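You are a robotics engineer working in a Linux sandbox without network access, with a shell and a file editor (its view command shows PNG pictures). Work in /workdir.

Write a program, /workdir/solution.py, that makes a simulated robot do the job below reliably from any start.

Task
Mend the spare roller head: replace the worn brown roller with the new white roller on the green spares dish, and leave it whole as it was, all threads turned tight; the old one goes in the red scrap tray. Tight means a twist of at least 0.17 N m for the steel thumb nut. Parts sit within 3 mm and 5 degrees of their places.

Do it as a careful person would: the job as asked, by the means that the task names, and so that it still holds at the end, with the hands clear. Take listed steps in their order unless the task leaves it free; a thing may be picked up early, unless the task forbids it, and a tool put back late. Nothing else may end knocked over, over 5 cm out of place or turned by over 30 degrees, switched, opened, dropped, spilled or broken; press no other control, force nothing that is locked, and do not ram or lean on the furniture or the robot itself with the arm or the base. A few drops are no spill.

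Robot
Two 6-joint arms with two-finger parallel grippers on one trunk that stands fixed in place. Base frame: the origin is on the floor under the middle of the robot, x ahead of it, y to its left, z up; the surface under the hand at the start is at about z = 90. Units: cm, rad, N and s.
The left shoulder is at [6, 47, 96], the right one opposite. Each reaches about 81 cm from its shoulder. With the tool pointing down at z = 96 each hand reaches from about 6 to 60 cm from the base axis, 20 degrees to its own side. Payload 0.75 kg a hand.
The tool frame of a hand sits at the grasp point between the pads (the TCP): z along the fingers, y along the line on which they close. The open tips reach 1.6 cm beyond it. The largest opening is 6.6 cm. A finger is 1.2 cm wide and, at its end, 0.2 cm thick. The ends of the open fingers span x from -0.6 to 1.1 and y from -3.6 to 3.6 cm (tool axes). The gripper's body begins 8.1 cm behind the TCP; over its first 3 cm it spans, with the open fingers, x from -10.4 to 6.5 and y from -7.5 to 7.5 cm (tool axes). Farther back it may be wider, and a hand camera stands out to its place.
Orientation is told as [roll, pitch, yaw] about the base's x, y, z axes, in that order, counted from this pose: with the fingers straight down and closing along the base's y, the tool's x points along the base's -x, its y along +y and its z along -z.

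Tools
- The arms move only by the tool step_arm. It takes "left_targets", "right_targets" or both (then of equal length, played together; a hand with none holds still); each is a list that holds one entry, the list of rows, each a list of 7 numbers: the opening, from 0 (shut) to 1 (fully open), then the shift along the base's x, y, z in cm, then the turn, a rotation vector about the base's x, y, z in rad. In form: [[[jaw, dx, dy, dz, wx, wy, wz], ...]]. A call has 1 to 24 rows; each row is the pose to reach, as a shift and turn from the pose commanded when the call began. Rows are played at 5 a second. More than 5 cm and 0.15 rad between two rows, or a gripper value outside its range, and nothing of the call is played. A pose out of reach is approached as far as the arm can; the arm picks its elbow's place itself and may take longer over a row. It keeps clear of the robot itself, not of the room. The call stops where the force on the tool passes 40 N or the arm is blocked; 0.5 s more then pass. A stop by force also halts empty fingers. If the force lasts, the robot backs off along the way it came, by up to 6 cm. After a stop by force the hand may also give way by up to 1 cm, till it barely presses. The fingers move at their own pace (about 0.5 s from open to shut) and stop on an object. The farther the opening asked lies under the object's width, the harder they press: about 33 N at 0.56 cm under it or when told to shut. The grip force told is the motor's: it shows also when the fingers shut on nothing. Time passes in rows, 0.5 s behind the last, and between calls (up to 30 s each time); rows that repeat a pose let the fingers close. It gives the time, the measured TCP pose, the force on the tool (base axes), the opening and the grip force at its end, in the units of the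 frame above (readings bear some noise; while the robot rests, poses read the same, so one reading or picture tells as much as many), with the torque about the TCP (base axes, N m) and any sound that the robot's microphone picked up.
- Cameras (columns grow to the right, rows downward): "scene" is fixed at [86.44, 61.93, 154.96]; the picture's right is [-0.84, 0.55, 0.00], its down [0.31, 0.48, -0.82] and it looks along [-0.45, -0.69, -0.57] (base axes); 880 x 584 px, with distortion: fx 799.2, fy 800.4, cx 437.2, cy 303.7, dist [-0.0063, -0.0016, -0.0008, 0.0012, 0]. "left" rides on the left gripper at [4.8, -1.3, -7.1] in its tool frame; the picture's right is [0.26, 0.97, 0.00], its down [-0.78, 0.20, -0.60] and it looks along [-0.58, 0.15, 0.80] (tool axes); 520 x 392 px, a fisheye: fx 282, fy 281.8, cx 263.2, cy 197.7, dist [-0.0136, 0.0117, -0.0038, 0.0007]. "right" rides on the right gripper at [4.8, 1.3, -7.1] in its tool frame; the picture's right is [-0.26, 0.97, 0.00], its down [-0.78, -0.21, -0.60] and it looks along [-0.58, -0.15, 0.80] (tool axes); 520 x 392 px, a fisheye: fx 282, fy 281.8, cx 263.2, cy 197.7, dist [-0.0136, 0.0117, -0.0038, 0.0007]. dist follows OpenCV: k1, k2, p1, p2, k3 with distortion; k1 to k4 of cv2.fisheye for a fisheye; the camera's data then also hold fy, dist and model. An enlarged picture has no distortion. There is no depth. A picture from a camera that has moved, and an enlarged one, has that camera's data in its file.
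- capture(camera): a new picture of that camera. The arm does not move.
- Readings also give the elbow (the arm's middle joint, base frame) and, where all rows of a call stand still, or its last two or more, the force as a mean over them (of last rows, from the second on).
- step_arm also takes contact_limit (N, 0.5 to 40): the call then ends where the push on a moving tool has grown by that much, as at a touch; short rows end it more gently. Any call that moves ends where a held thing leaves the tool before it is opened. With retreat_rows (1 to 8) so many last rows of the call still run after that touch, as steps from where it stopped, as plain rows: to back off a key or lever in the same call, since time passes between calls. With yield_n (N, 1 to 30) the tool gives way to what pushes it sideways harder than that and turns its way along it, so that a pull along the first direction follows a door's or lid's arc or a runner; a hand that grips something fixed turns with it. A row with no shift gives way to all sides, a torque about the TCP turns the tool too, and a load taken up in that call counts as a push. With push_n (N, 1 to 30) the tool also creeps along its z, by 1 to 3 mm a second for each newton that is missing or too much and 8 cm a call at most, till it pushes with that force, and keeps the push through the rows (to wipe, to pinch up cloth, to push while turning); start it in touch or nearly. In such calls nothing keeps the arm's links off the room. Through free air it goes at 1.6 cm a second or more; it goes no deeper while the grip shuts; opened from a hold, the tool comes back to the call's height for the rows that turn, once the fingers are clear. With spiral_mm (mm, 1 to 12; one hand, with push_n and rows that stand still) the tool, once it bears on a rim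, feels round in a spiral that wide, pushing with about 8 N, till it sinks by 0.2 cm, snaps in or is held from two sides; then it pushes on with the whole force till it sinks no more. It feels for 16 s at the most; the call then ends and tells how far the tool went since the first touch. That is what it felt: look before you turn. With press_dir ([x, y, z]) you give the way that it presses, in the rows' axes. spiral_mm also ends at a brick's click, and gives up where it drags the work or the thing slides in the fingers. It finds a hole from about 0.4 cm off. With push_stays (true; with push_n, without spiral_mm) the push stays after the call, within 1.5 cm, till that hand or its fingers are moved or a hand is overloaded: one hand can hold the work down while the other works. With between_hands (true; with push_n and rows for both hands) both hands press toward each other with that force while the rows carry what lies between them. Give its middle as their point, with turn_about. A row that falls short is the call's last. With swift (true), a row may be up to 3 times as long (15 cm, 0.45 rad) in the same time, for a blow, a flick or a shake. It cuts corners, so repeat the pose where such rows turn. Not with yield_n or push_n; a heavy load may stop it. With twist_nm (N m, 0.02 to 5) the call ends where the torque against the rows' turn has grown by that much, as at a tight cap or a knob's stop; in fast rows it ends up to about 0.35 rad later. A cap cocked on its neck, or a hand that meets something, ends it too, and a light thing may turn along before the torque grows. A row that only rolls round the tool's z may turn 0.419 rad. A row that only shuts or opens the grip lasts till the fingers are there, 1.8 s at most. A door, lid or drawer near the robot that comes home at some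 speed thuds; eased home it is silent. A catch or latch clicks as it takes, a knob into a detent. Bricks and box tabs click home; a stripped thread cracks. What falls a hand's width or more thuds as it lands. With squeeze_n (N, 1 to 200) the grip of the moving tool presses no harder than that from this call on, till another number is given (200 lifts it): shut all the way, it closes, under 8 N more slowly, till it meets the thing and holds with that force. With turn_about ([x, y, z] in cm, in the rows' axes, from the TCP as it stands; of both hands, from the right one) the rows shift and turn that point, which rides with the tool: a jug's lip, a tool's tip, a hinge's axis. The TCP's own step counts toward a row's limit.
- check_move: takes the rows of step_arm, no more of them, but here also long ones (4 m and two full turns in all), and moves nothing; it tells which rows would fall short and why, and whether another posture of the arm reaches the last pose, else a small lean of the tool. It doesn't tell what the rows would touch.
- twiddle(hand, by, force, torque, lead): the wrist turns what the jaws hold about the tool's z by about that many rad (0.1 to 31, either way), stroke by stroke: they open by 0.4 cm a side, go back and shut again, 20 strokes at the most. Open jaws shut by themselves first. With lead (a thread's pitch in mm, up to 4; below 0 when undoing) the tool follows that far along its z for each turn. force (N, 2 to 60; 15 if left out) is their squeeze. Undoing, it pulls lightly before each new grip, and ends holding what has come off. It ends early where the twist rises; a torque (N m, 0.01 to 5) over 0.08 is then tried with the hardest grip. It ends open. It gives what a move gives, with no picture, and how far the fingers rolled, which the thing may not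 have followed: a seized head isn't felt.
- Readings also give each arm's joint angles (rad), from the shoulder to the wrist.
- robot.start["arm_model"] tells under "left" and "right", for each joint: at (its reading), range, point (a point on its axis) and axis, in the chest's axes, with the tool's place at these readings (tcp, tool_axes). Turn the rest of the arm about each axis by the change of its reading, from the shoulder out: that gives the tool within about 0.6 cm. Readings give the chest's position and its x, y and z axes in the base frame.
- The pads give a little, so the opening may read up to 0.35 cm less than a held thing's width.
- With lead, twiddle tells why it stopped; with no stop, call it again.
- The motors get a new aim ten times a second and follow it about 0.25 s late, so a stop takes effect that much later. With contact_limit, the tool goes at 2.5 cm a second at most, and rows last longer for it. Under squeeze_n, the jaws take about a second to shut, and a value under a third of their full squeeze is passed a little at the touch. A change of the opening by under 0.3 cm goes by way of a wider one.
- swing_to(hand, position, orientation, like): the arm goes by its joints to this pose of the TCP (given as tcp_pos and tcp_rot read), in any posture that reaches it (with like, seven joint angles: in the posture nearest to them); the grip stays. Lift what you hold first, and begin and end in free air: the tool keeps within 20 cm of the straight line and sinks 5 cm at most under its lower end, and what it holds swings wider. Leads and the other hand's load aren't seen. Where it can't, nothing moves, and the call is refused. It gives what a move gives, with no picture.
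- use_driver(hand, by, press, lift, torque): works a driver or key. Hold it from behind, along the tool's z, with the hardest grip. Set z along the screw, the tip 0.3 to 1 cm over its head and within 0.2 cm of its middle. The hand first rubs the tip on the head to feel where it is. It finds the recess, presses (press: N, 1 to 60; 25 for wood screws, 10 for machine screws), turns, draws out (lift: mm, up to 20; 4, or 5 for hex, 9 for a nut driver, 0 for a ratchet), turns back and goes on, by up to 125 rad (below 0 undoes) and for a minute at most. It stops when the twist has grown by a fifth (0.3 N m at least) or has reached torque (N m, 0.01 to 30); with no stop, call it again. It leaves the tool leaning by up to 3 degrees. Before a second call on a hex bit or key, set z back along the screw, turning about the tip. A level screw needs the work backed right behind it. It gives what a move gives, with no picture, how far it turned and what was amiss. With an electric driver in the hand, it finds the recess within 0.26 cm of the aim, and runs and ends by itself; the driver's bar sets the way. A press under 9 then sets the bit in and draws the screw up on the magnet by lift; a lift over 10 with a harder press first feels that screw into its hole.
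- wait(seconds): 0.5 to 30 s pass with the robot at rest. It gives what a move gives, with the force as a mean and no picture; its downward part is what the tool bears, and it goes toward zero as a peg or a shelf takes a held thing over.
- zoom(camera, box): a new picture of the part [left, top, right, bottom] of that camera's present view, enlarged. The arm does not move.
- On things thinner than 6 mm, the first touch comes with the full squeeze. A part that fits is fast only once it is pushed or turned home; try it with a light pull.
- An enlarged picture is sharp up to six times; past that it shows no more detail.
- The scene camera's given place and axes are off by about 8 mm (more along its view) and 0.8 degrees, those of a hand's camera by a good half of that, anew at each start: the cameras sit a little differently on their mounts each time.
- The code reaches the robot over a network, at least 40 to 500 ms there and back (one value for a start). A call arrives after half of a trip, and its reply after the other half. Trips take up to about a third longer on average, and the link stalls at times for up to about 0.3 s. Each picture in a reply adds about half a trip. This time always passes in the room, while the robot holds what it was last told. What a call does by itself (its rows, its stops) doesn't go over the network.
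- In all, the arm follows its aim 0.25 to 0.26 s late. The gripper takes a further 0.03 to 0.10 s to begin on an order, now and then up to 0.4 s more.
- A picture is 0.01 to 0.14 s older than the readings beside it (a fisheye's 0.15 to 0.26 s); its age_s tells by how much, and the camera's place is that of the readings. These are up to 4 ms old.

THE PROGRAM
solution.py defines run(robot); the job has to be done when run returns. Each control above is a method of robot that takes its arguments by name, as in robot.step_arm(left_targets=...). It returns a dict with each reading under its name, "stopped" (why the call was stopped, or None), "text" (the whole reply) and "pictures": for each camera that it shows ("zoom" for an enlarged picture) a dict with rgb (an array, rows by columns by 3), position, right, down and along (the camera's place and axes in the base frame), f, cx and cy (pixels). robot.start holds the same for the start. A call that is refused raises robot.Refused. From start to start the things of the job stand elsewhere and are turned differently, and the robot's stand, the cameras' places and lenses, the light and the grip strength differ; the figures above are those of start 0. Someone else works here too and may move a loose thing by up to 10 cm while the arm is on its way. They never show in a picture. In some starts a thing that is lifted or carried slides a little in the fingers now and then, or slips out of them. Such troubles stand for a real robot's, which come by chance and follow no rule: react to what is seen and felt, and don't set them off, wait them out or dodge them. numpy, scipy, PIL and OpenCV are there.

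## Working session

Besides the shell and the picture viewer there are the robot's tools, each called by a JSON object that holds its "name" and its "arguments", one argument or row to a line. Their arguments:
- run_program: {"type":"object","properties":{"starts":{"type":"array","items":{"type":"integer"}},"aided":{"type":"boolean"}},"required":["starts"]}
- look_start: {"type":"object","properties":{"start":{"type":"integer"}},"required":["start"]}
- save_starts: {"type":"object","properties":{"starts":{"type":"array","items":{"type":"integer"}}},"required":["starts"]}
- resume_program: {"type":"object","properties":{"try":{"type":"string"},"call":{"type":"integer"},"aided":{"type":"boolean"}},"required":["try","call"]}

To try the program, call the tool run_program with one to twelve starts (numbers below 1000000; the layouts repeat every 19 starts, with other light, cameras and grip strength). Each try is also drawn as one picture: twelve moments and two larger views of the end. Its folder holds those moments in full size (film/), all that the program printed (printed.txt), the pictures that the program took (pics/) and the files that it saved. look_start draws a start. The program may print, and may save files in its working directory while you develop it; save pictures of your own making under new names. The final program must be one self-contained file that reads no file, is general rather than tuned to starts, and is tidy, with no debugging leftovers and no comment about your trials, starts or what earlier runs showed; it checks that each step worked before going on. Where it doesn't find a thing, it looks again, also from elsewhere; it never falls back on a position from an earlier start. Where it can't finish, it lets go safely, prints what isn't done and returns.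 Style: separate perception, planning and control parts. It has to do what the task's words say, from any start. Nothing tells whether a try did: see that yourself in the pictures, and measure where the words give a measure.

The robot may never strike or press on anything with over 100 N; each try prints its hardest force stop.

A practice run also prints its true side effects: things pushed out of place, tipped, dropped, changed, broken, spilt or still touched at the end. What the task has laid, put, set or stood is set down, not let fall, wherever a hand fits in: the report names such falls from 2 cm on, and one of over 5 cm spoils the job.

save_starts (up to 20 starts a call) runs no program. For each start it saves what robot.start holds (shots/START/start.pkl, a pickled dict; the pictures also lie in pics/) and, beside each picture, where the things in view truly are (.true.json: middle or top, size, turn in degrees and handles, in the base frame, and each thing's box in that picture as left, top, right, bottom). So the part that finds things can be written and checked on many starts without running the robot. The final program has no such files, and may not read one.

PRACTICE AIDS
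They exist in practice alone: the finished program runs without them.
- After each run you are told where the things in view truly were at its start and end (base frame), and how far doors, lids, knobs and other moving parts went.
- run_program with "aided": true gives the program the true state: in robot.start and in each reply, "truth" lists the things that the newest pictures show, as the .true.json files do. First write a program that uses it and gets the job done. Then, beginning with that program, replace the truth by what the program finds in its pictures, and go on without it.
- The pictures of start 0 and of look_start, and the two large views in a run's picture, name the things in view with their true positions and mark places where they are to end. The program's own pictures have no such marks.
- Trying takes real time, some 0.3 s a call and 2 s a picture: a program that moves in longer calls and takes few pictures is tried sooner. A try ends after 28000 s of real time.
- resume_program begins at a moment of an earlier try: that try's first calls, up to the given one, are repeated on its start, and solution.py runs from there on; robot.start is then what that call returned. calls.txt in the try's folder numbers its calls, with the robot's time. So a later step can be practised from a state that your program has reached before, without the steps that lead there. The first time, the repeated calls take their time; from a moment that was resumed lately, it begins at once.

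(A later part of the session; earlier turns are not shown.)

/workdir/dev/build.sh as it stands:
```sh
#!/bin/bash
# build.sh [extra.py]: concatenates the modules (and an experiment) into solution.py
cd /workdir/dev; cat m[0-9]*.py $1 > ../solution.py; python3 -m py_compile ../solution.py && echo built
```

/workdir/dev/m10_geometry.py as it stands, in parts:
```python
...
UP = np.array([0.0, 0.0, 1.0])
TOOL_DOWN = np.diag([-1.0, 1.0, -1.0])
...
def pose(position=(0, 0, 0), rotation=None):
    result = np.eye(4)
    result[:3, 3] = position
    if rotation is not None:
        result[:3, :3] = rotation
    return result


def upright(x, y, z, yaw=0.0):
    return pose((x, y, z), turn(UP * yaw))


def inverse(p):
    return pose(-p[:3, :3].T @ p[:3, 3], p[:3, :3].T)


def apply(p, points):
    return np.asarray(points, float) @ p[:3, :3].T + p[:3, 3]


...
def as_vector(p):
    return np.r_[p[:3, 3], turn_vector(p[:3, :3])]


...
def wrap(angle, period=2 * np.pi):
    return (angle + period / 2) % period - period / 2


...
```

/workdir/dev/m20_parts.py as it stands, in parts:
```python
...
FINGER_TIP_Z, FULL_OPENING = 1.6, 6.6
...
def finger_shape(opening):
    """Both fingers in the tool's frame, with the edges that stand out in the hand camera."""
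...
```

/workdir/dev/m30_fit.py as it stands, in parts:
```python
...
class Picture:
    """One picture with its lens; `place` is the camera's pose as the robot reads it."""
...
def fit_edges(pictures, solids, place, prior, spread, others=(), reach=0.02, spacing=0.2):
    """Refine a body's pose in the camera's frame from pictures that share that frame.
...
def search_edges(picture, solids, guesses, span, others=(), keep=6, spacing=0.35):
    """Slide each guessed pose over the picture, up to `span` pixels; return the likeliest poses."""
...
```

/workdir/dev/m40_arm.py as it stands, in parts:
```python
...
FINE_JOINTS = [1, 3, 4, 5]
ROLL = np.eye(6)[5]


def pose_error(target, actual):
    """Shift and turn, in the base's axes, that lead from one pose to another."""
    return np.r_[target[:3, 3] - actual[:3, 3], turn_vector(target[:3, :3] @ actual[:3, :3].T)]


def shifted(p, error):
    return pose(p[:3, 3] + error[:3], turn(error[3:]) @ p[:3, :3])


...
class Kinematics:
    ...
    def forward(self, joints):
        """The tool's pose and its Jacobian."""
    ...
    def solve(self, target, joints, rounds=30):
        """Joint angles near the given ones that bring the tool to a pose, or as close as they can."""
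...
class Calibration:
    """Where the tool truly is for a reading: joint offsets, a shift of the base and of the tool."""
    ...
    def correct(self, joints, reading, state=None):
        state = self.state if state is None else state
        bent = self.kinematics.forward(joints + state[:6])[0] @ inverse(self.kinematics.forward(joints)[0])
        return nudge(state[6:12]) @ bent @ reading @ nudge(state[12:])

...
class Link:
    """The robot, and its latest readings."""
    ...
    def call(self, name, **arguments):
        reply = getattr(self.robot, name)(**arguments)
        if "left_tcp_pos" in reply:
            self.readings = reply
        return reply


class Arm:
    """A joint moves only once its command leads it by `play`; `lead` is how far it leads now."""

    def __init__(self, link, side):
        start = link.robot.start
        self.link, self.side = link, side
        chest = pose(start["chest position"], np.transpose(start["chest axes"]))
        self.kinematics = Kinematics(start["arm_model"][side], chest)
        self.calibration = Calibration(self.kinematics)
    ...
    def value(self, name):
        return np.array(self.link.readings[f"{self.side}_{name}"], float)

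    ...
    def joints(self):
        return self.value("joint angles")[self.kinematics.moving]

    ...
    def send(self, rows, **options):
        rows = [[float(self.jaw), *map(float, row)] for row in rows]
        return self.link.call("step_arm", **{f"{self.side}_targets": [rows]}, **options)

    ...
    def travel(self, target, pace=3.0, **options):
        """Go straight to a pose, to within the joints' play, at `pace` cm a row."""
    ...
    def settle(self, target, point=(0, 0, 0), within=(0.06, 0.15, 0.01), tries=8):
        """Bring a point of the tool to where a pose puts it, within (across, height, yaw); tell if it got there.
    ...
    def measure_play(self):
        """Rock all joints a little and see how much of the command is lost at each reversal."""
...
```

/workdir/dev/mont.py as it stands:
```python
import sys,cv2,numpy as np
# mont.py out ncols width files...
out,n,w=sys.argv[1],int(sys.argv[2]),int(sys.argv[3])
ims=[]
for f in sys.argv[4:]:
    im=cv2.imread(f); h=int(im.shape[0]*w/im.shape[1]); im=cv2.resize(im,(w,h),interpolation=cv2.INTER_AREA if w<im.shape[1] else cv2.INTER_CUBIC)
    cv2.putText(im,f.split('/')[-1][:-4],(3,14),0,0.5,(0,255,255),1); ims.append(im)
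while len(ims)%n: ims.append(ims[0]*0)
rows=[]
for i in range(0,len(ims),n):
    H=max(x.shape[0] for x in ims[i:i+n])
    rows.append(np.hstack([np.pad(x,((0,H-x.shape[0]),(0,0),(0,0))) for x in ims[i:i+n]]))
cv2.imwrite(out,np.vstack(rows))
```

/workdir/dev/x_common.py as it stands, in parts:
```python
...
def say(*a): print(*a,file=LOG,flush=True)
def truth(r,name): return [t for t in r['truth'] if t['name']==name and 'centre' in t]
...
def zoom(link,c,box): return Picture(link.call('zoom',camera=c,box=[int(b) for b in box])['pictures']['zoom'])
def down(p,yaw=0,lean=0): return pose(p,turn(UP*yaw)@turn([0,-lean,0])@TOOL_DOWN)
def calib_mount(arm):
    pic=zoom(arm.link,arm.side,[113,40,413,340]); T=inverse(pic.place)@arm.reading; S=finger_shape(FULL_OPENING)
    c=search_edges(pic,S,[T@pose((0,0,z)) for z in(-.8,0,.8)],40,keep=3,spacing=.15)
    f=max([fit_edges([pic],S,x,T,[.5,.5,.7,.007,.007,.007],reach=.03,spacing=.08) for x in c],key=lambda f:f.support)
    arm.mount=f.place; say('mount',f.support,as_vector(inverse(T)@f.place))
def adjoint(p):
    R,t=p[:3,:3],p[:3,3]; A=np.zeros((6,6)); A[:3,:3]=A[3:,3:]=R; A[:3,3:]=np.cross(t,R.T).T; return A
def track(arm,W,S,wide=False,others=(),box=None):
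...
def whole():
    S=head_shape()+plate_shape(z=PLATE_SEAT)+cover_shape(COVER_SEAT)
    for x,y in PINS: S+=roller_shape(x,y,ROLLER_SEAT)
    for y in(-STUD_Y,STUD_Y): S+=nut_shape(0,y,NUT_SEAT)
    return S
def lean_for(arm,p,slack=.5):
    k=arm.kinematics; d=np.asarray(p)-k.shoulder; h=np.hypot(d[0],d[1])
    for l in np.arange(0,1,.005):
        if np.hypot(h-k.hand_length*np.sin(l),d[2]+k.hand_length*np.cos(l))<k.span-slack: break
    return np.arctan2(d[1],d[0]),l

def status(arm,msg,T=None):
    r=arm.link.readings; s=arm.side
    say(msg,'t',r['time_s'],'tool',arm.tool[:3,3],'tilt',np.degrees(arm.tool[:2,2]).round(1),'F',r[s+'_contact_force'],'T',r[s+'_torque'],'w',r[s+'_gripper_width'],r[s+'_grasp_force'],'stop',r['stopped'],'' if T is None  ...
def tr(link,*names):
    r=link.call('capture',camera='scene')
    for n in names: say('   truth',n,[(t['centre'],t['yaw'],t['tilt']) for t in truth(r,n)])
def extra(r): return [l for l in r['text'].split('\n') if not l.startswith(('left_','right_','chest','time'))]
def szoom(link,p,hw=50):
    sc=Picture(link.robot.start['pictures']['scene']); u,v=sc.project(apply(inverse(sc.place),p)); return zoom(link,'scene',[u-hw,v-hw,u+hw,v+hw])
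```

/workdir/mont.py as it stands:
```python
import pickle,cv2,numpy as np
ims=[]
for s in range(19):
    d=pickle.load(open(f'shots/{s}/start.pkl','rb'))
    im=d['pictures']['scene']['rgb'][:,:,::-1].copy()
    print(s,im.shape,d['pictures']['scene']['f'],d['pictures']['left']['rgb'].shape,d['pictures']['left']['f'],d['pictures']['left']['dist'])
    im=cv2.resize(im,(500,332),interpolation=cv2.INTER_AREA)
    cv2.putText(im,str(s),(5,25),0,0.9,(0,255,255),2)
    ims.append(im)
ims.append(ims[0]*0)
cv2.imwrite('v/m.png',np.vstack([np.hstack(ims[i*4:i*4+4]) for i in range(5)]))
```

View /workdir/v/a.png

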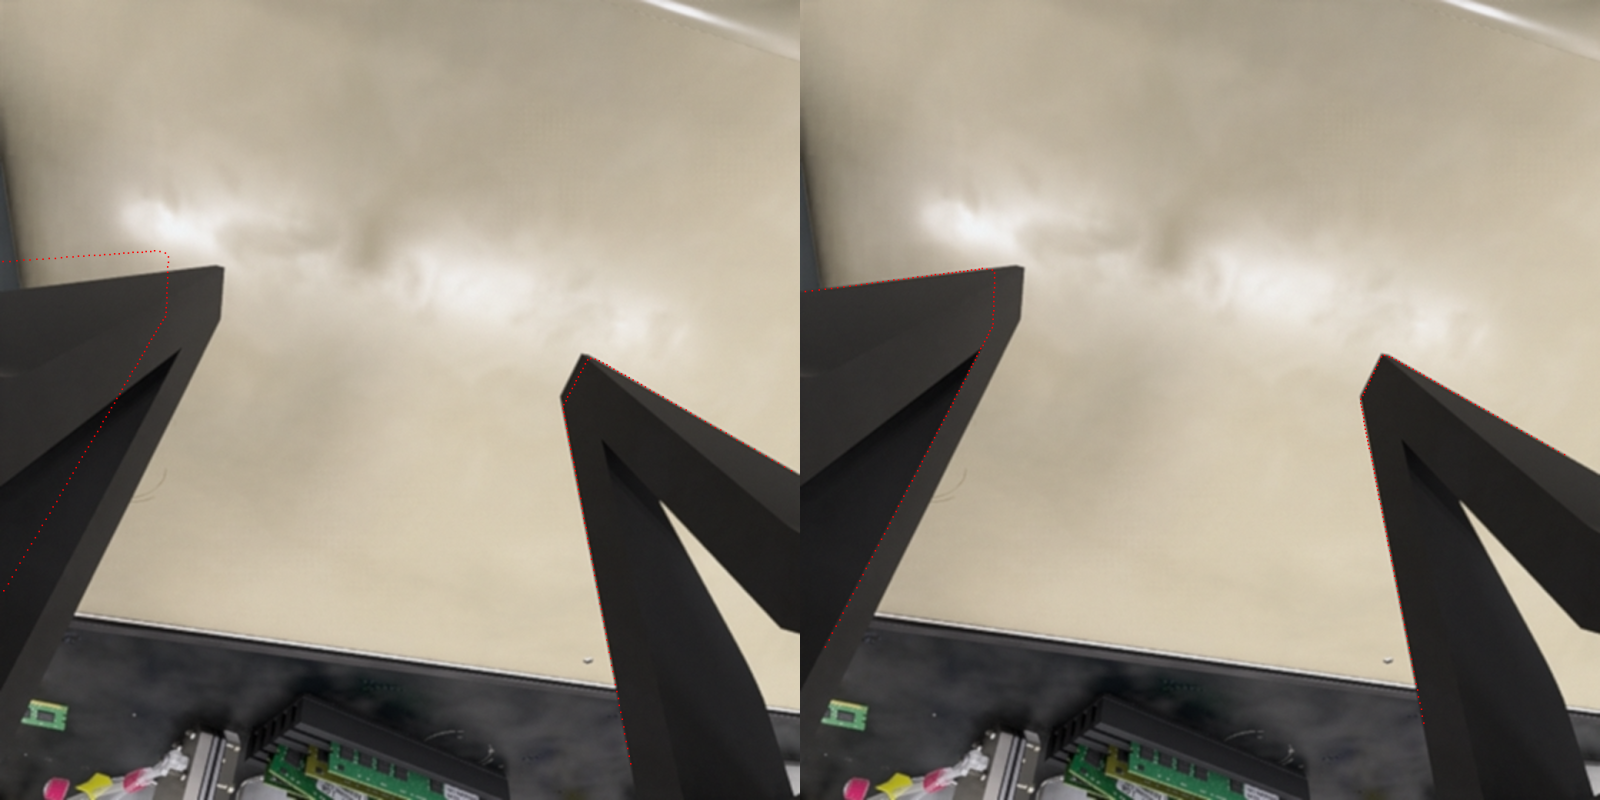

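```bash
cd /workdir/dev; python3 - <<'E'
s=open('x_common.py').read()
a=s.index('def calib_mount'); b=s.index('def adjoint')
s=s[:a]+'''def calib_mount(arm):
    pic=zoom(arm.link,arm.side,[113,40,413,340]); T=inverse(pic.place)@arm.reading; S=finger_shape(FULL_OPENING)
    c=search_edges(pic,S,[pose((0,0,z))@T for z in np.arange(-2.4,2.5,.4)],70,keep=5,spacing=.15)
    f=max([fit_edges([pic],S,x,T,[.7,.7,1,.007,.007,.007],reach=.03,spacing=.08) for x in c],key=lambda f:f.support)
    arm.mount=f.place; say('mount',f.support,as_vector(inverse(T)@f.place))
'''+s[b:]
s+='''
import io
_call=Link.call
def _counted(self,name,**a):
    self.n=getattr(self,'n',0)+1
    return _call(self,name,**a)
Link.call=_counted
class _P(pickle.Pickler):
    def persistent_id(self,o):
        if isinstance(o,type) and globals().get(o.__name__) is o and o.__module__==__name__: return 'C'+o.__name__
        if callable(o) and not isinstance(o,type) and getattr(o,'__module__',0)==__name__ and globals().get(getattr(o,'__name__',''),0) is o: return 'C'+o.__name__
        if o is ROBOT[0]: return 'R'
class _U(pickle.Unpickler):
    def persistent_load(self,p): return ROBOT[0] if p=='R' else globals()[p[1:]]
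ROBOT=[None]
def checkpoint(link,name,obj):
    ROBOT[0]=link.robot; r=link.readings
    link.readings={k:v for k,v in r.items() if k!='pictures'}
    with open('ck_%s.pkl'%name,'wb') as f: _P(f).dump(obj)
    say('CHECKPOINT',name,'call',link.n)
def restore(robot,path):
    ROBOT[0]=robot
    return _U(open('/workdir/runs/'+path,'rb')).load()
'''
open('x_common.py','w').write(s)
E
cat > x4.py <<'E'
def run(robot):
    link=Link(robot); L=Arm(link,'left'); R=Arm(link,'right')
    H=truth(robot.start,'spare roller head')[0]['centre']; W=upright(H[0],H[1],90)
    R.travel(down([28,-35,115]))
    L.travel(down(apply(W,[-3,18,10])))
    calib_mount(L); S=whole()
    L.travel(down(apply(W,[-4,2,15]),-.5)); track(L,W,S,True)
    L.measure_play(); say('play',L.play)
    y=5.2
    p=apply(W,[0,y,9.4]); yaw,lean=lean_for(L,p+(0,0,1.2),.3); say('lean',yaw,lean)
    p2=p+(0,0,2.5); L.jaw=4/6.6
    L.travel(down(p2,*lean_for(L,p2))); track(L,W,S,box=[133,10,393,270])
    T=down(p,yaw,lean); L.travel(T,pace=.7); status(L,'arrive',T); say(L.settle(T)); status(L,'settled',T)
    track(L,W,S,box=[133,10,393,270]); say(L.settle(T)); status(L,'settled',T)
    checkpoint(link,'nut',(link,L,R,W,T))
    szoom(link,p)
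    for k in range(3):
        t=time.time()
        r=link.call('twiddle',hand='left',by=-31,lead=-1.0); status(L,'twiddle',T); say(extra(r),L.joints,time.time()-t); tr(link,'steel thumb nut')
        szoom(link,p)
        if L.value('grasp_force')>2: break
E
./build.sh "x_common.py x4.py"
```

```text
built
```

{"name": "run_program", "arguments": {
  "starts": [6],
  "aided": true
}}

```text
start 6: the program ran to its end; ended at 238 s after 33 calls; force stops 0; side effects: none; picture: runs/010_start6/film.png
truly, at the start (base frame, cm): white roller middle [53.4, 11.9, 91.1], turned 167.0 degrees; white roller middle [44.1, 8.2, 94.7], turned -90.0 degrees; white roller middle [44.1, 11.8, 94.7], turned -90.0 degrees; black rotor plate middle [43.0, 10.0, 96.8], turned -90.0 degrees; clear head cover middle [43.0, 10.0, 97.0], turned -90.0 degrees; steel thumb nut middle [43.0, 15.2, 98.2], turned -90.0 degrees; steel thumb nut middle [43.0, 4.8, 98.2], turned -90.0 degrees; worn brown roller middle [40.9, 10.0, 94.7], turned -90.0 degrees; red scrap tray top [49.3, -10.1, 90.4], turned -101.0 degrees; green spares dish middle [39.6, -6.2, 90.4], turned -84.0 degrees; spare roller head middle [43.0, 10.0, 94.2], turned -90.0 degrees; red scrap tray middle [49.3, -10.1, 91.2], turned -101.0 degrees; pump plug middle [55.7, -37.7, 107.0], turned -90.0 degrees
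truly, at the end (base frame, cm): white roller middle [53.4, 11.9, 91.1], turned 167.0 degrees; white roller middle [44.0, 8.2, 94.7], turned -90.0 degrees; white roller middle [44.0, 11.9, 94.7], turned -90.0 degrees; black rotor plate middle [43.0, 10.0, 96.8], turned -90.0 degrees; clear head cover middle [43.0, 10.0, 97.0], turned -90.0 degrees; steel thumb nut middle [43.0, 15.2, 98.7], turned -20.0 degrees; steel thumb nut middle [43.0, 4.8, 98.2], turned -90.0 degrees; worn brown roller middle [40.9, 10.0, 94.7], turned -90.0 degrees; red scrap tray top [49.3, -10.1, 90.4], turned -101.0 degrees; spare roller head middle [43.0, 10.0, 94.2], turned -90.0 degrees; green spares dish middle [39.6, -6.2, 90.4], turned -84.0 degrees; red scrap tray middle [49.3, -10.1, 91.2], turned -101.0 degrees; pump plug middle [55.7, -37.7, 107.0], turned -90.0 degrees; laptop memory module middle [68.6, 4.3, 90.5], turned 72.0 degrees; memory module middle [70.1, 6.0, 90.2], turned -99.0 degrees; memory module middle [73.3, 8.7, 90.1], turned -99.0 degrees
```

```bash
cd /workdir; cut -c1-300 runs/010_start6/log.txt; P=runs/010_start6/pics; python3 dev/mont.py v/a.png 4 330 $(ls $P/*zoom.png | tail -4)
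```

```text
mount 0.9917538478974824 [-0.853  0.232  1.399  0.004 -0.002 -0.   ]
track sup 0.52 innov [0.131 0.081 0.065] [ 0.875  0.342 -0.856] after [-0.    -0.001 -0.002] sd [0.028 0.037 0.027 0.003 0.003 0.003]
play [0.005 0.014 0.011 0.001 0.003 0.001]
lean -0.7099820377495512 0.0
track sup 0.57 innov [ 0.005 -0.011 -0.127] [ 0.101 -0.426 -0.291] after [ 0.    -0.004 -0.037] sd [0.009 0.008 0.013 0.001 0.001 0.001]
arrive t 23.6 tool [42.786 15.005 99.057] tilt [-0.6  0.1] F [5.9, -5.4, 1.9] T [0.1, 0.01, -0.01] w 3.98 0.0 stop None [ 0.214  0.195  0.343 -0.002 -0.01   0.01 ]
True
settled t 31.4 tool [42.949 15.186 99.487] tilt [0.5 0.3] F [-0.8, 1.2, -0.3] T [0.03, 0.07, 0.01] w 3.98 0.2 stop None [ 0.051  0.014 -0.087 -0.005  0.008 -0.002]
track sup 0.52 innov [-0.003 -0.004  0.057] [ 0.606 -0.231  0.05 ] after [-0.005 -0.009  0.026] sd [0.007 0.006 0.011 0.001 0.001 0.001]
True
settled t 31.4 tool [42.95  15.192 99.518] tilt [0.6 0.6] F [-0.8, 1.2, -0.3] T [0.03, 0.07, 0.01] w 3.98 0.2 stop None [ 0.05   0.008 -0.118 -0.011  0.01  -0.002]
CHECKPOINT nut call 23
twiddle t 95.3 tool [43.014 15.135 99.585] tilt [1. 0.] F [-1.8, 0.8, -0.1] T [0.01, 0.04, -0.02] w 3.69 0.1 stop None [-0.014  0.065 -0.185  0.023  0.007 -2.586]
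['fingers rolled: -9.303', 'strokes: 6'] [0.712 0.445 1.159 0.003 1.513 2.606] 118.61057925224304
   truth steel thumb nut [([43.0, 15.2, 98.4], 83.0, 0), ([43.0, 4.8, 98.2], -90.0, 0)]
twiddle t 164.2 tool [43.054 15.026 99.815] tilt [0.7 0.1] F [-1.4, 1.3, -0.1] T [0.01, 0.06, 0.02] w 3.82 0.0 stop None [-0.054  0.174 -0.415  0.016  0.007 -2.617]
['fingers rolled: -8.954', 'strokes: 6'] [0.712 0.454 1.136 0.005 1.531 2.639] 100.21269273757935
   truth steel thumb nut [([43.0, 15.2, 98.5], -127.0, 0), ([43.0, 4.8, 98.2], -90.0, 0)]
twiddle t 238.0 tool [42.984 15.164 99.874] tilt [0.8 0. ] F [2.1, -1.0, 0.5] T [0.01, 0.03, -0.03] w 5.79 0.0 stop None [ 0.016  0.036 -0.474  0.019  0.004 -2.769]
['fingers rolled: -7.487', 'strokes: 6'] [0.71  0.447 1.147 0.007 1.529 2.789] 138.84127473831177
   truth steel thumb nut [([43.0, 15.2, 98.7], -20.0, 0), ([43.0, 4.8, 98.2], -90.0, 0)]
```

View /workdir/v/a.png

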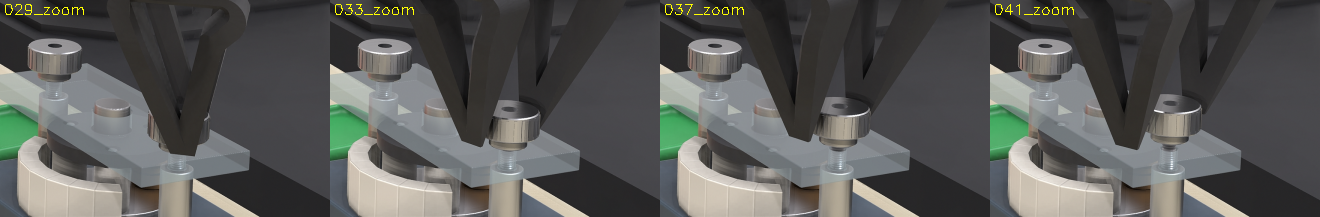

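```bash
cd /workdir/dev
cat > x5.py <<'E'
REC=[]
_send=Arm.send
def _tracked(self,rows,jaws=None,**o):
    t=time.time(); before=self.joints
    rows2=[[float(self.jaw if jaws is None else jaws[i]),*map(float,r)] for i,r in enumerate(rows)]
    r=self.link.call("step_arm", **{f"{self.side}_targets": [rows2]}, **o)
    if hasattr(self,'aim'):
        self.aim=self.reading if r['stopped'] else shifted(self.aim,np.array(rows[-1]))
        k=self.kinematics; bias=inverse(k.forward(self.joints)[0])@self.reading
        aj=k.solve(self.aim@inverse(bias),self.joints)
        REC.append((before,self.joints,aj,self.aim,self.reading,r['time_s']))
        say('  %.1f real %.1f'%(r['time_s'],time.time()-t),'moved',((self.joints-before)*1000).round(),'lead',((aj-self.joints)*1000).round(),'est',(self.lead*1000).round(),r['stopped'] or '')
    return r
Arm.send=_tracked
def roll(arm,angle,jaw,dz=0,step=.415,**o):
    n=int(np.ceil(abs(angle)/step)); ax=-arm.aim[:3,2]; arm.jaw=jaw
    return arm.send([np.zeros(6)]+[np.r_[ax*dz*k/n,ax*angle*k/n] for k in range(1,n+1)],**o)
def run(robot):
    link=Link(robot); L=Arm(link,'left'); R=Arm(link,'right')
    say(L.kinematics.limits)
    H=truth(robot.start,'spare roller head')[0]['centre']; W=upright(H[0],H[1],90)
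    R.travel(down([28,-35,115]))
    p=apply(W,[-3,18,10]); t=time.time()
    r=link.call('swing_to',hand='left',position=list(p),orientation=[0,0,0],like=list(L.value('joint angles'))); L.aim=down(p); say(r['time_s'],time.time()-t,extra(r),pose_error(L.aim,L.reading))
    calib_mount(L); S=whole()
    L.travel(down(apply(W,[-4,2,15]),-.5)); track(L,W,S,True)
    L.measure_play(); say('play',L.play)
    y=5.2
    p=apply(W,[0,y,9.4]); yaw,lean=lean_for(L,p+(0,0,1.2),.3); say('lean',yaw,lean)
    p2=p+(0,0,2.5); L.jaw=4/6.6
    L.travel(down(p2,*lean_for(L,p2))); track(L,W,S,box=[133,10,393,270])
    T=down(p,yaw,lean); L.travel(T,pace=.7); status(L,'arrive',T); say(L.settle(T)); status(L,'settled',T)
    checkpoint(link,'nut',(link,L,R,W,T))
    roll(L,-2.8-L.joints[5],3.6/6.6); status(L,'back',T)
    for k in range(2):
        roll(L,5.6,0); status(L,'fwd',T)
        roll(L,-5.6,3.6/6.6); status(L,'back',T)
    try:
        roll(L,5.6,0,step=1.2,swift=True); status(L,'fwd',T)
        roll(L,-5.6,3.6/6.6,step=1.2,swift=True); status(L,'back',T)
    except robot.Refused as e: say(e)
    tr(link,'steel thumb nut','spare roller head')
    pickle.dump(REC,open('rec.pkl','wb'))
E
./build.sh "x_common.py x5.py"
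```

```text
built
```

{"name": "run_program", "arguments": {
  "starts": [6],
  "aided": true
}}

```text
start 6: the program ran to its end; ended at 53 s after 31 calls; force stops 0; side effects: none; picture: runs/011_start6/film.png
truly, at the start (base frame, cm): white roller middle [53.4, 11.9, 91.1], turned 167.0 degrees; white roller middle [44.1, 8.2, 94.7], turned -90.0 degrees; white roller middle [44.1, 11.8, 94.7], turned -90.0 degrees; black rotor plate middle [43.0, 10.0, 96.8], turned -90.0 degrees; clear head cover middle [43.0, 10.0, 97.0], turned -90.0 degrees; steel thumb nut middle [43.0, 15.2, 98.2], turned -90.0 degrees; steel thumb nut middle [43.0, 4.8, 98.2], turned -90.0 degrees; worn brown roller middle [40.9, 10.0, 94.7], turned -90.0 degrees; red scrap tray top [49.3, -10.1, 90.4], turned -101.0 degrees; green spares dish middle [39.6, -6.2, 90.4], turned -84.0 degrees; spare roller head middle [43.0, 10.0, 94.2], turned -90.0 degrees; red scrap tray middle [49.3, -10.1, 91.2], turned -101.0 degrees; pump plug middle [55.7, -37.7, 107.0], turned -90.0 degrees
truly, at the end (base frame, cm): white roller middle [53.4, 11.9, 91.1], turned 167.0 degrees; white roller middle [44.1, 8.2, 94.7], turned -90.0 degrees; white roller middle [44.0, 11.8, 94.7], turned -90.0 degrees; black rotor plate middle [43.0, 10.0, 96.8], turned -90.0 degrees; clear head cover middle [43.0, 10.0, 97.0], turned -90.0 degrees; steel thumb nut middle [43.0, 15.2, 98.4], turned -170.0 degrees; steel thumb nut middle [43.0, 4.8, 98.2], turned -90.0 degrees; worn brown roller middle [40.9, 10.0, 94.7], turned -90.0 degrees; red scrap tray top [49.3, -10.1, 90.4], turned -101.0 degrees; spare roller head middle [43.0, 10.0, 94.2], turned -90.0 degrees; green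 spares dish middle [39.6, -6.2, 90.4], turned -84.0 degrees; red scrap tray middle [49.3, -10.1, 91.2], turned -101.0 degrees; pump plug middle [55.7, -37.7, 107.0], turned -90.0 degrees; laptop memory module middle [68.6, 4.3, 90.5], turned 72.0 degrees; memory module middle [70.1, 6.0, 90.2], turned -99.0 degrees; memory module middle [73.3, 8.7, 90.1], turned -99.0 degrees
```

```bash
cd /workdir; cut -c1-260 runs/011_start6/log.txt
```

```text
[[-3.054  3.054]
 [-1.815  1.222]
 [ 0.035  3.107]
 [-3.054  3.054]
 [-1.833  2.199]
 [-3.054  3.054]]
4.5 0.8927178382873535 [] [-0.01   0.18   1.02  -0.017 -0.025  0.   ]
mount 0.992572222279449 [-0.877  0.243  1.419  0.004 -0.003  0.   ]
  6.9 real 1.6 moved [ 291.  286. -625.   10.  306. -199.] lead [  2.  -4. -28.   3.   7.  -5.] est [0. 0. 0. 0. 0. 0.] 
track sup 0.54 innov [0.133 0.081 0.042] [ 0.93   0.203 -0.954] after [-0.    -0.001 -0.002] sd [0.031 0.041 0.029 0.003 0.003 0.003]
  9.6 real 1.3 moved [  9.  21. -22.  19.  15.  14.] lead [  5.  -6. -22.  -1.   4.  -2.] est [  5.  15. -11.  -3.   4.  -3.] 
  11.2 real 0.9 moved [-23. -40.  35. -26. -26. -26.] lead [ -4. -31.  -2.  -2.  -3.  -5.] est [  5.  15. -11.   4.   4.   3.] 
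  12.7 real 0.9 moved [ 21.  45. -44.  24.  30.  22.] lead [  5. -10. -16.  -0.   3.  -0.] est [ -5. -15.  11.  -4.  -4.  -3.] 
  14.3 real 1.7 moved [-17. -47.  49. -26. -37. -17.] lead [ -7. -33.  -2.   0.  -1. -10.] est [  5.  15. -11.   4.   4.   3.] 
  15.9 real 1.0 moved [ 17.  49. -56.  26.  40.  19.] lead [  6. -13.  -9.   2.  -1.  -3.] est [ -5. -15.  11.  -4.  -4.  -3.] 
  17.4 real 0.9 moved [-21. -44.  44. -26. -31. -19.] lead [ -3. -37.   7.  -0.  -7.  -8.] est [  5.  15. -11.   4.   4.   3.] 
  19.0 real 0.8 moved [ 13.  27. -25.  18.  10.  16.] lead [  3. -14.  -9.   1.   6.  -8.] est [ -5. -15.  11.  -4.  -4.  -3.] 
play [0.005 0.012 0.008 0.001 0.003 0.002]
lean -0.7099820377495512 0.0
  20.4 real 1.5 moved [ -95.    8.   86.   -2.  -99. -316.] lead [  1. -14.   1.   1.  -1.  -4.] est [ 5. 12. -8.  1.  3.  2.] 
track sup 0.54 innov [0.01  0.001 0.011] [ 0.328  0.06  -0.082] after [0.005 0.    0.002] sd [0.011 0.009 0.014 0.001 0.001 0.001]
  22.7 real 1.7 moved [ -1.   0. 103.   0. -98.  -2.] lead [ -1. -15.  -6.  -1.   3.   4.] est [-5. 15.  8. -1. -3. -2.] 
arrive t 22.7 tool [42.84 15.19 99.1 ] tilt [-0.3  0.1] F [4.9, -4.0, 4.1] T [0.09, 0.0, 0.03] w 4.0 0.1 stop None [ 0.16   0.01   0.3   -0.001 -0.006  0.009]
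  24.3 real 1.9 moved [  0. -14.  -2.  -4.   2.  17.] lead [  5. -29. -17.  -2.  -3.  -5.] est [-5. 15.  8. -2. -3.  3.] 
  25.8 real 1.7 moved [ 1.  4. -2. -5. -5. -8.] lead [  4.  -9. -14.   1.  -2.  -4.] est [ 0. -6.  1. -1. -5. -0.] 
  27.4 real 1.0 moved [ 0.  2.  0.  2.  3. -2.] lead [  5. -10. -16.   1.  -2.  -0.] est [-1. 15.  1.  1. -3. -0.] 
  29.0 real 1.1 moved [ 0.  1. -5.  0.  4.  5.] lead [  5. -11. -12.   2.  -7.  -1.] est [ 0. 13.  0. -1. -3.  3.] 
  30.5 real 1.1 moved [ 0.  4. -4.  0. -7.  0.] lead [  4. -11. -11.   2.   3.  -4.] est [ 0. 11.  5. -0. -5.  0.] 
  32.1 real 2.0 moved [0. 0. 0. 2. 8. 0.] lead [  5. -11. -14.  -1.  -0.  -5.] est [ 0. 12.  2.  0.  5.  1.] 
  33.7 real 1.3 moved [ 0.  0.  0.  0. -5. -2.] lead [  4. -10. -14.  -2.   5.  -1.] est [ 0. 13.  0. -2.  3. -2.] 
  35.2 real 1.3 moved [ 0.  2. -1. -4. 12.  0.] lead [  4. -12. -12.  -1.  -3.  -1.] est [ 0. 13.  0. -2.  4.  2.] 
False
settled t 35.2 tool [42.931 15.26  99.611] tilt [0.1 0.4] F [-4.7, 5.4, -2.1] T [0.01, -0.07, 0.08] w 4.0 0.1 stop None [ 0.069 -0.06  -0.211 -0.007  0.002  0.002]
CHECKPOINT nut call 24
  37.4 real 1.8 moved [    0.     0.     0.    -2.    -8. -2810.] lead [  4. -14.  -9.   0.   4.  -9.] est [ 0. 11.  1.  0. -0.  3.] 
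back t 37.4 tool [43.094 15.134 99.598] tilt [0.6 0.2] F [0.8, 0.3, 1.7] T [0.07, 0.03, 0.02] w 3.6 0.0 stop None [-0.094  0.066 -0.198 -0.015 -0.002  2.811]
  41.2 real 9.4 moved [   2.    0.   -4.    0.    1. 5580.] lead [  3. -13.  -8.   1.   4.  12.] est [ 0. 11.  1.  0. -0.  3.] 
fwd t 41.2 tool [43.063 15.075 99.658] tilt [0.7 0.1] F [-1.2, 1.9, 0.2] T [0.1, 0.14, -0.05] w 2.34 33.5 stop None [-0.063  0.125 -0.258  0.016  0.005 -2.766]
  45.1 real 3.0 moved [    0.     0.     2.    -1.    -1. -5580.] lead [  2. -14.  -9.   1.   4.  -8.] est [ 0. 11.  1.  0. -0.  3.] 
back t 45.1 tool [43.045 15.096 99.599] tilt [0.6 0.2] F [1.3, -1.5, 0.9] T [0.01, -0.04, 0.04] w 3.64 0.1 stop None [-0.045  0.104 -0.199 -0.016 -0.003  2.813]
  48.9 real 8.2 moved [   0.    0.   -2.    1.    1. 5577.] lead [  3. -14.  -8.  -1.   1.  15.] est [ 0. 11.  1.  0. -0.  3.] 
fwd t 48.9 tool [43.033 15.106 99.649] tilt [0.5 0.1] F [-0.1, 1.8, -0.3] T [0.07, -0.04, -0.07] w 2.36 33.2 stop None [-0.033  0.094 -0.249  0.012  0.006 -2.764]
  52.7 real 3.0 moved [    0.     1.     0.     2.     7. -5575.] lead [  3. -14.  -8.  -2.  -4.  -8.] est [ 0. 11.  1.  0. -0.  3.] 
back t 52.7 tool [42.936 15.166 99.641] tilt [0.2 0.3] F [-1.5, 2.3, -0.6] T [0.04, 0.02, 0.03] w 3.64 0.1 stop None [ 0.064  0.034 -0.241 -0.006 -0.007  2.812]
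row 2 steps farther than a row can; nothing moved
   truth steel thumb nut [([43.0, 15.2, 98.4], -170.0, 0), ([43.0, 4.8, 98.2], -90.0, 0)]
   truth spare roller head [([43.0, 10.0, 94.2], -90.0, 0)]
```

```bash
cd /workdir/dev; cp m40_arm.py old_arm.txt; python3 - <<'E'
s=open('m40_arm.py').read()
a=s.index('class Arm:')
s=s[:a]+'''class Friction:
    """A joint moves once its command leads it by `sag` plus or minus `play`; both are learnt on the way."""

    NOISE = np.array([0.0015, 0.003, 0.004, 0.0015, 0.003, 0.004])
    DRIFT = np.array([0.002, 0.015, 0.015, 0.002, 0.004, 0.002])

    def __init__(self):
        self.sag, self.play = np.zeros(6), np.array([0.0045, 0.012, 0.009, 0.0015, 0.002, 0.002])
        self.covariance = np.array([np.diag([sag, 0.4 * play]) ** 2 for sag, play in zip(self.DRIFT + 0.003, self.play)])

    def lead(self, direction):
        return self.sag + direction * self.play

    def learn(self, lead, moved, direction):
        self.covariance[:, 0, 0] += self.DRIFT ** 2 * (np.abs(moved[1:5]).sum() + 0.002)
        for joint in np.flatnonzero((moved * direction > 0.004) & (np.abs(direction) > 0.9)):
            slope, covariance = np.array([1, direction[joint]]), self.covariance[joint]
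            gain = covariance @ slope / (slope @ covariance @ slope + self.NOISE[joint] ** 2)
            step = gain * (lead - self.lead(direction))[joint]
            self.sag[joint] += step[0]
            self.play[joint] = max(self.play[joint] + step[1], 0.0005)
            self.covariance[joint] = covariance - np.outer(gain, slope) @ covariance
        slack = self.play + 2 * self.NOISE
        self.sag = self.sag.clip(lead - slack, lead + slack)


class Arm:
    """`aim` is the commanded pose, `reading` the measured one and `tool` the calibrated one."""

    def __init__(self, link, side):
        start = link.robot.start
        self.link, self.side = link, side
        chest = pose(start["chest position"], np.transpose(start["chest axes"]))
        self.kinematics = Kinematics(start["arm_model"][side], chest)
        self.calibration, self.friction = Calibration(self.kinematics), Friction()
        self.aim, self.jaw = self.reading, FULL_OPENING
        self.mount = inverse(Picture(start["pictures"][side]).place) @ self.reading

    def value(self, name):
        return np.array(self.link.readings[f"{self.side}_{name}"], float)

    @property
    def joints(self):
        return self.value("joint angles")[self.kinematics.moving]

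    @property
    def reading(self):
        return pose(self.value("tcp_pos"), Rotation.from_euler("xyz", self.value("tcp_rot")).as_matrix() @ TOOL_DOWN)

    @property
    def opening(self):
        return float(self.value("gripper_width"))

    @property
    def tool(self):
        return self.calibration.correct(self.joints, self.reading)

    @property
    def camera(self):
        return self.tool @ inverse(self.mount)

    def reading_at(self, joints):
        return self.kinematics.forward(joints)[0] @ inverse(self.kinematics.forward(self.joints)[0]) @ self.reading

    def joints_at(self, reading, near=None):
        model = reading @ inverse(self.reading) @ self.kinematics.forward(self.joints)[0]
        return self.kinematics.solve(model, self.joints if near is None else near)

    def joints_for(self, target):
        """The joint angles, as they would read, at which the tool truly has a pose."""
        joints = self.joints
        for _ in range(3):
            reading = self.reading_at(joints)
            joints = self.joints_at(target @ inverse(self.calibration.correct(joints, reading)) @ reading, joints)
        return joints

    def swing(self, target):
        """Go by the joints to a pose as read, which also makes the commanded pose known."""
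        angles = Rotation.from_matrix(target[:3, :3] @ TOOL_DOWN).as_euler("xyz")
        self.link.call("swing_to", hand=self.side, position=target[:3, 3].tolist(), orientation=angles.tolist(),
                       like=self.value("joint angles").tolist())
        self.aim = target

    def send(self, aims, jaws=None, **options):
        """Play commanded poses as rows; tell why the call was stopped, if it was."""
        jaws = [self.jaw] * len(aims) if jaws is None else jaws
        rows = [[min(jaw / FULL_OPENING, 1.0), *pose_error(aim, self.aim).tolist()] for jaw, aim in zip(jaws, aims)]
        stopped = self.link.call("step_arm", **{f"{self.side}_targets": [rows]}, **options)["stopped"]
        self.aim, self.jaw = self.reading if stopped else aims[-1], jaws[-1]
        return stopped

    def set_jaw(self, opening, **options):
        return self.send([self.aim], [opening], **options)

    def travel(self, target, pace=3.0, free=True, **options):
        """Go straight to a pose at `pace` cm a row; `free` tells that nothing is touched on the way."""
        before, goal = self.joints, self.joints_for(target)
        end = self.reading_at(goal)
        rate = np.linalg.lstsq(self.kinematics.forward(goal)[1], pose_error(end, self.reading), rcond=None)[0]
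        direction = np.tanh(rate / 0.008)
        start, end = self.aim, self.reading_at(goal + self.friction.lead(direction))
        error = pose_error(end, start)
        count = int(max(np.linalg.norm(error[:3]) / pace, np.linalg.norm(error[3:]) / 0.13)) + 1
        aims = [shifted(start, error * k / count) for k in [*range(1, count + 1), count]]
        for first in range(0, len(aims), MOST_ROWS):
            stopped = self.send(aims[first:first + MOST_ROWS], **options)
            if stopped:
                return stopped
        if free:
            self.friction.learn(self.joints_at(self.aim) - self.joints, self.joints - before, direction)

    def aim_for(self, change):
        """The command that turns the joints by small angles, and leaves the others in the middle of their play."""
        return self.reading_at(self.joints + change + self.friction.lead(np.tanh(change / 0.003)))

    def steer(self, change, rows=1, free=True, **options):
        before, start, end = self.joints, self.aim, self.aim_for(change)
        aims = [shifted(start, pose_error(end, start) * k / rows) for k in range(1, rows + 1)]
        # The robot ignores an aim that is very close to the last one; a slight roll makes it count.
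        aims[-1] = end @ upright(0, 0, 0, 0.015)
        stopped = self.send(aims + [end], **options)
        if free and not stopped:
            self.friction.learn(self.joints_at(self.aim) - self.joints, self.joints - before, np.tanh(change / 0.003))
        return stopped

    def fine_change(self, shift, point=(0, 0, 0), yaw=0.0):
        """The turn of shoulder and wrist alone that shifts a point of the tool and yaws it."""
        tool, jacobian = self.kinematics.forward(self.joints)
        jacobian[:3] += np.cross(jacobian[3:].T, tool[:3, :3] @ point).T
        change = np.zeros(6)
        change[FINE_JOINTS] = np.linalg.solve(jacobian[np.ix_([0, 1, 2, 5], FINE_JOINTS)], [*shift, yaw])
        return change

    def settle(self, target, point=(0, 0, 0), within=(0.1, 0.15, 0.02), tries=6):
        """Bring a point of the tool to where a pose puts it, within (across, height, yaw); tell if it got there.

        Small errors are left to the shoulder and the wrist, so that the other joints stay stuck.
        """
        for attempt in range(tries + 1):
            error = pose_error(target @ pose(point), self.tool @ pose(point))
            across, tilt = np.linalg.norm(error[:2]), np.linalg.norm(error[3:5])
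            if tilt < 0.035 and (np.abs([across, error[2], error[5]]) < within).all():
                return True
            if attempt == tries:
                return False
            if across > 0.4 or tilt > 0.025:
                change = self.joints_for(target) - self.joints
                self.steer(change, rows=1 + int(np.abs(change).max() / 0.05))
            else:
                level = abs(error[2]) < 0.6 * within[1]
                self.steer(self.fine_change(0.8 * error[:3] * (1, 1, not level), point, error[5]))

    def roll(self, start, angle, step=ROLL_STEP):
        """Aims that turn the wrist by an angle, anticlockwise from above."""
        count = int(np.ceil(abs(angle) / step))
        return [start @ upright(0, 0, 0, -angle * k / count) for k in range(1, count + 1)]
'''
s=s.replace('''ROLL = np.eye(6)[5]
''','''MOST_ROWS, ROLL_STEP = 24, 0.41
''')
open('m40_arm.py','w').write(s)
s=open('x_common.py').read()
s+='''
_send=Arm.send
VERB=[0]
def _logged(self,aims,jaws=None,**o):
    t=time.time(); before=self.joints
    r=_send(self,aims,jaws,**o)
    if VERB[0]: say('  #%d %.1f real %.1f'%(self.link.n,self.link.readings['time_s'],time.time()-t),'moved',((self.joints-before)*1000).round(),'lead',((self.joints_at(self.aim)-self.joints)*1000).round(),'sag',(self.friction.sag*1000).round(),'play',(self.friction.play*1000).round(),r or '')
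    return r
Arm.send=_logged
'''
open('x_common.py','w').write(s)
E
cat > x6.py <<'E'
def back_stroke(L,T,to):
    goal=L.joints_for(T@upright(0,0,0,-wrap(pose_error(L.tool,T)[5])))
    e=T[:3,3]-L.tool[:3,3]
    rest=L.aim_for(np.zeros(6)); end=L.aim_for(L.fine_change(e*(np.abs(e)>.05)))
    aims=[rest,rest,end]+L.roll(end,to-L.joints[5])
    L.send(aims,[L.jaw]+[3.5]*(len(aims)-1))
def stroke(L,to,lift,squeeze,step=ROLL_STEP,**o):
    end=L.aim_for(L.fine_change(UP*lift))
    aims=[L.aim,end]+L.roll(end,to-L.joints[5],step)
    return L.send(aims,[0]*len(aims),squeeze_n=squeeze,**o)
def unscrew(link,L,T):
    for k in range(14):
        back_stroke(L,T,-2.8); status(L,'back',T); z=L.tool[2,3]
        stroke(L,2.8,.2 if k<6 else .7,200 if k==0 else 12); status(L,'fwd',T)
        if k>=6: tr(link,'steel thumb nut')
        if L.tool[2,3]-z>.4 and k>=6: break
def run(robot):
    VERB[0]=1
    link=Link(robot); L=Arm(link,'left'); R=Arm(link,'right')
    H=truth(robot.start,'spare roller head')[0]['centre']; W=upright(H[0],H[1],90)
    R.swing(down([28,-35,115]))
    L.swing(down(apply(W,[-3,18,11])))
    calib_mount(L); S=whole()
    L.travel(down(apply(W,[-4,2,15]),-.5)); track(L,W,S,True)
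    y=5.2
    p=apply(W,[0,y,9.4]); yaw,lean=lean_for(L,p+(0,0,1.2),.3); say('lean',yaw,lean)
    p2=p+(0,0,2.5); L.jaw=4
    L.travel(down(p2,*lean_for(L,p2))); track(L,W,S,box=[133,10,393,270])
    T=down(p,yaw,lean); L.travel(T,pace=.7); status(L,'arrive',T); say(L.settle(T)); status(L,'settled',T)
    VERB[0]=0
    unscrew(link,L,T)
    checkpoint(link,'off',(link,L,R,W,T))
    szoom(link,p); zoom(link,'left',[183,70,343,230])
E
./build.sh "x_common.py x6.py"
```

```text
built
```

{"name": "run_program", "arguments": {
  "starts": [6],
  "aided": true
}}

```text
start 6: the program ran to its end; ended at 71 s after 28 calls; force stops 0; side effects: ph nut1 is still touched; picture: runs/012_start6/film.png
truly, at the start (base frame, cm): white roller middle [53.4, 11.9, 91.1], turned 167.0 degrees; white roller middle [44.1, 8.2, 94.7], turned -90.0 degrees; white roller middle [44.1, 11.8, 94.7], turned -90.0 degrees; black rotor plate middle [43.0, 10.0, 96.8], turned -90.0 degrees; clear head cover middle [43.0, 10.0, 97.0], turned -90.0 degrees; steel thumb nut middle [43.0, 15.2, 98.2], turned -90.0 degrees; steel thumb nut middle [43.0, 4.8, 98.2], turned -90.0 degrees; worn brown roller middle [40.9, 10.0, 94.7], turned -90.0 degrees; red scrap tray top [49.3, -10.1, 90.4], turned -101.0 degrees; green spares dish middle [39.6, -6.2, 90.4], turned -84.0 degrees; spare roller head middle [43.0, 10.0, 94.2], turned -90.0 degrees; red scrap tray middle [49.3, -10.1, 91.2], turned -101.0 degrees; pump plug middle [55.7, -37.7, 107.0], turned -90.0 degrees
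truly, at the end (base frame, cm): white roller middle [53.4, 11.9, 91.1], turned 167.0 degrees; white roller middle [44.0, 8.2, 94.7], turned -90.0 degrees; white roller middle [44.0, 11.8, 94.7], turned -90.0 degrees; black rotor plate middle [43.0, 10.0, 96.8], turned -90.0 degrees; clear head cover middle [43.0, 10.0, 97.0], turned -90.0 degrees; steel thumb nut middle [42.9, 15.2, 99.2], turned -26.0 degrees; steel thumb nut middle [43.0, 4.8, 98.2], turned -90.0 degrees; worn brown roller middle [40.9, 10.0, 94.7], turned -90.0 degrees; red scrap tray top [49.3, -10.1, 90.4], turned -101.0 degrees; spare roller head middle [43.0, 10.0, 94.2], turned -90.0 degrees; green spares dish middle [39.6, -6.2, 90.4], turned -84.0 degrees; red scrap tray middle [49.3, -10.1, 91.2], turned -101.0 degrees; pump plug middle [55.7, -37.7, 107.0], turned -90.0 degrees; laptop memory module middle [68.6, 4.3, 90.5], turned 72.0 degrees; memory module middle [70.1, 6.0, 90.2], turned -99.0 degrees; memory module middle [73.3, 8.7, 90.1], turned -99.0 degrees
```

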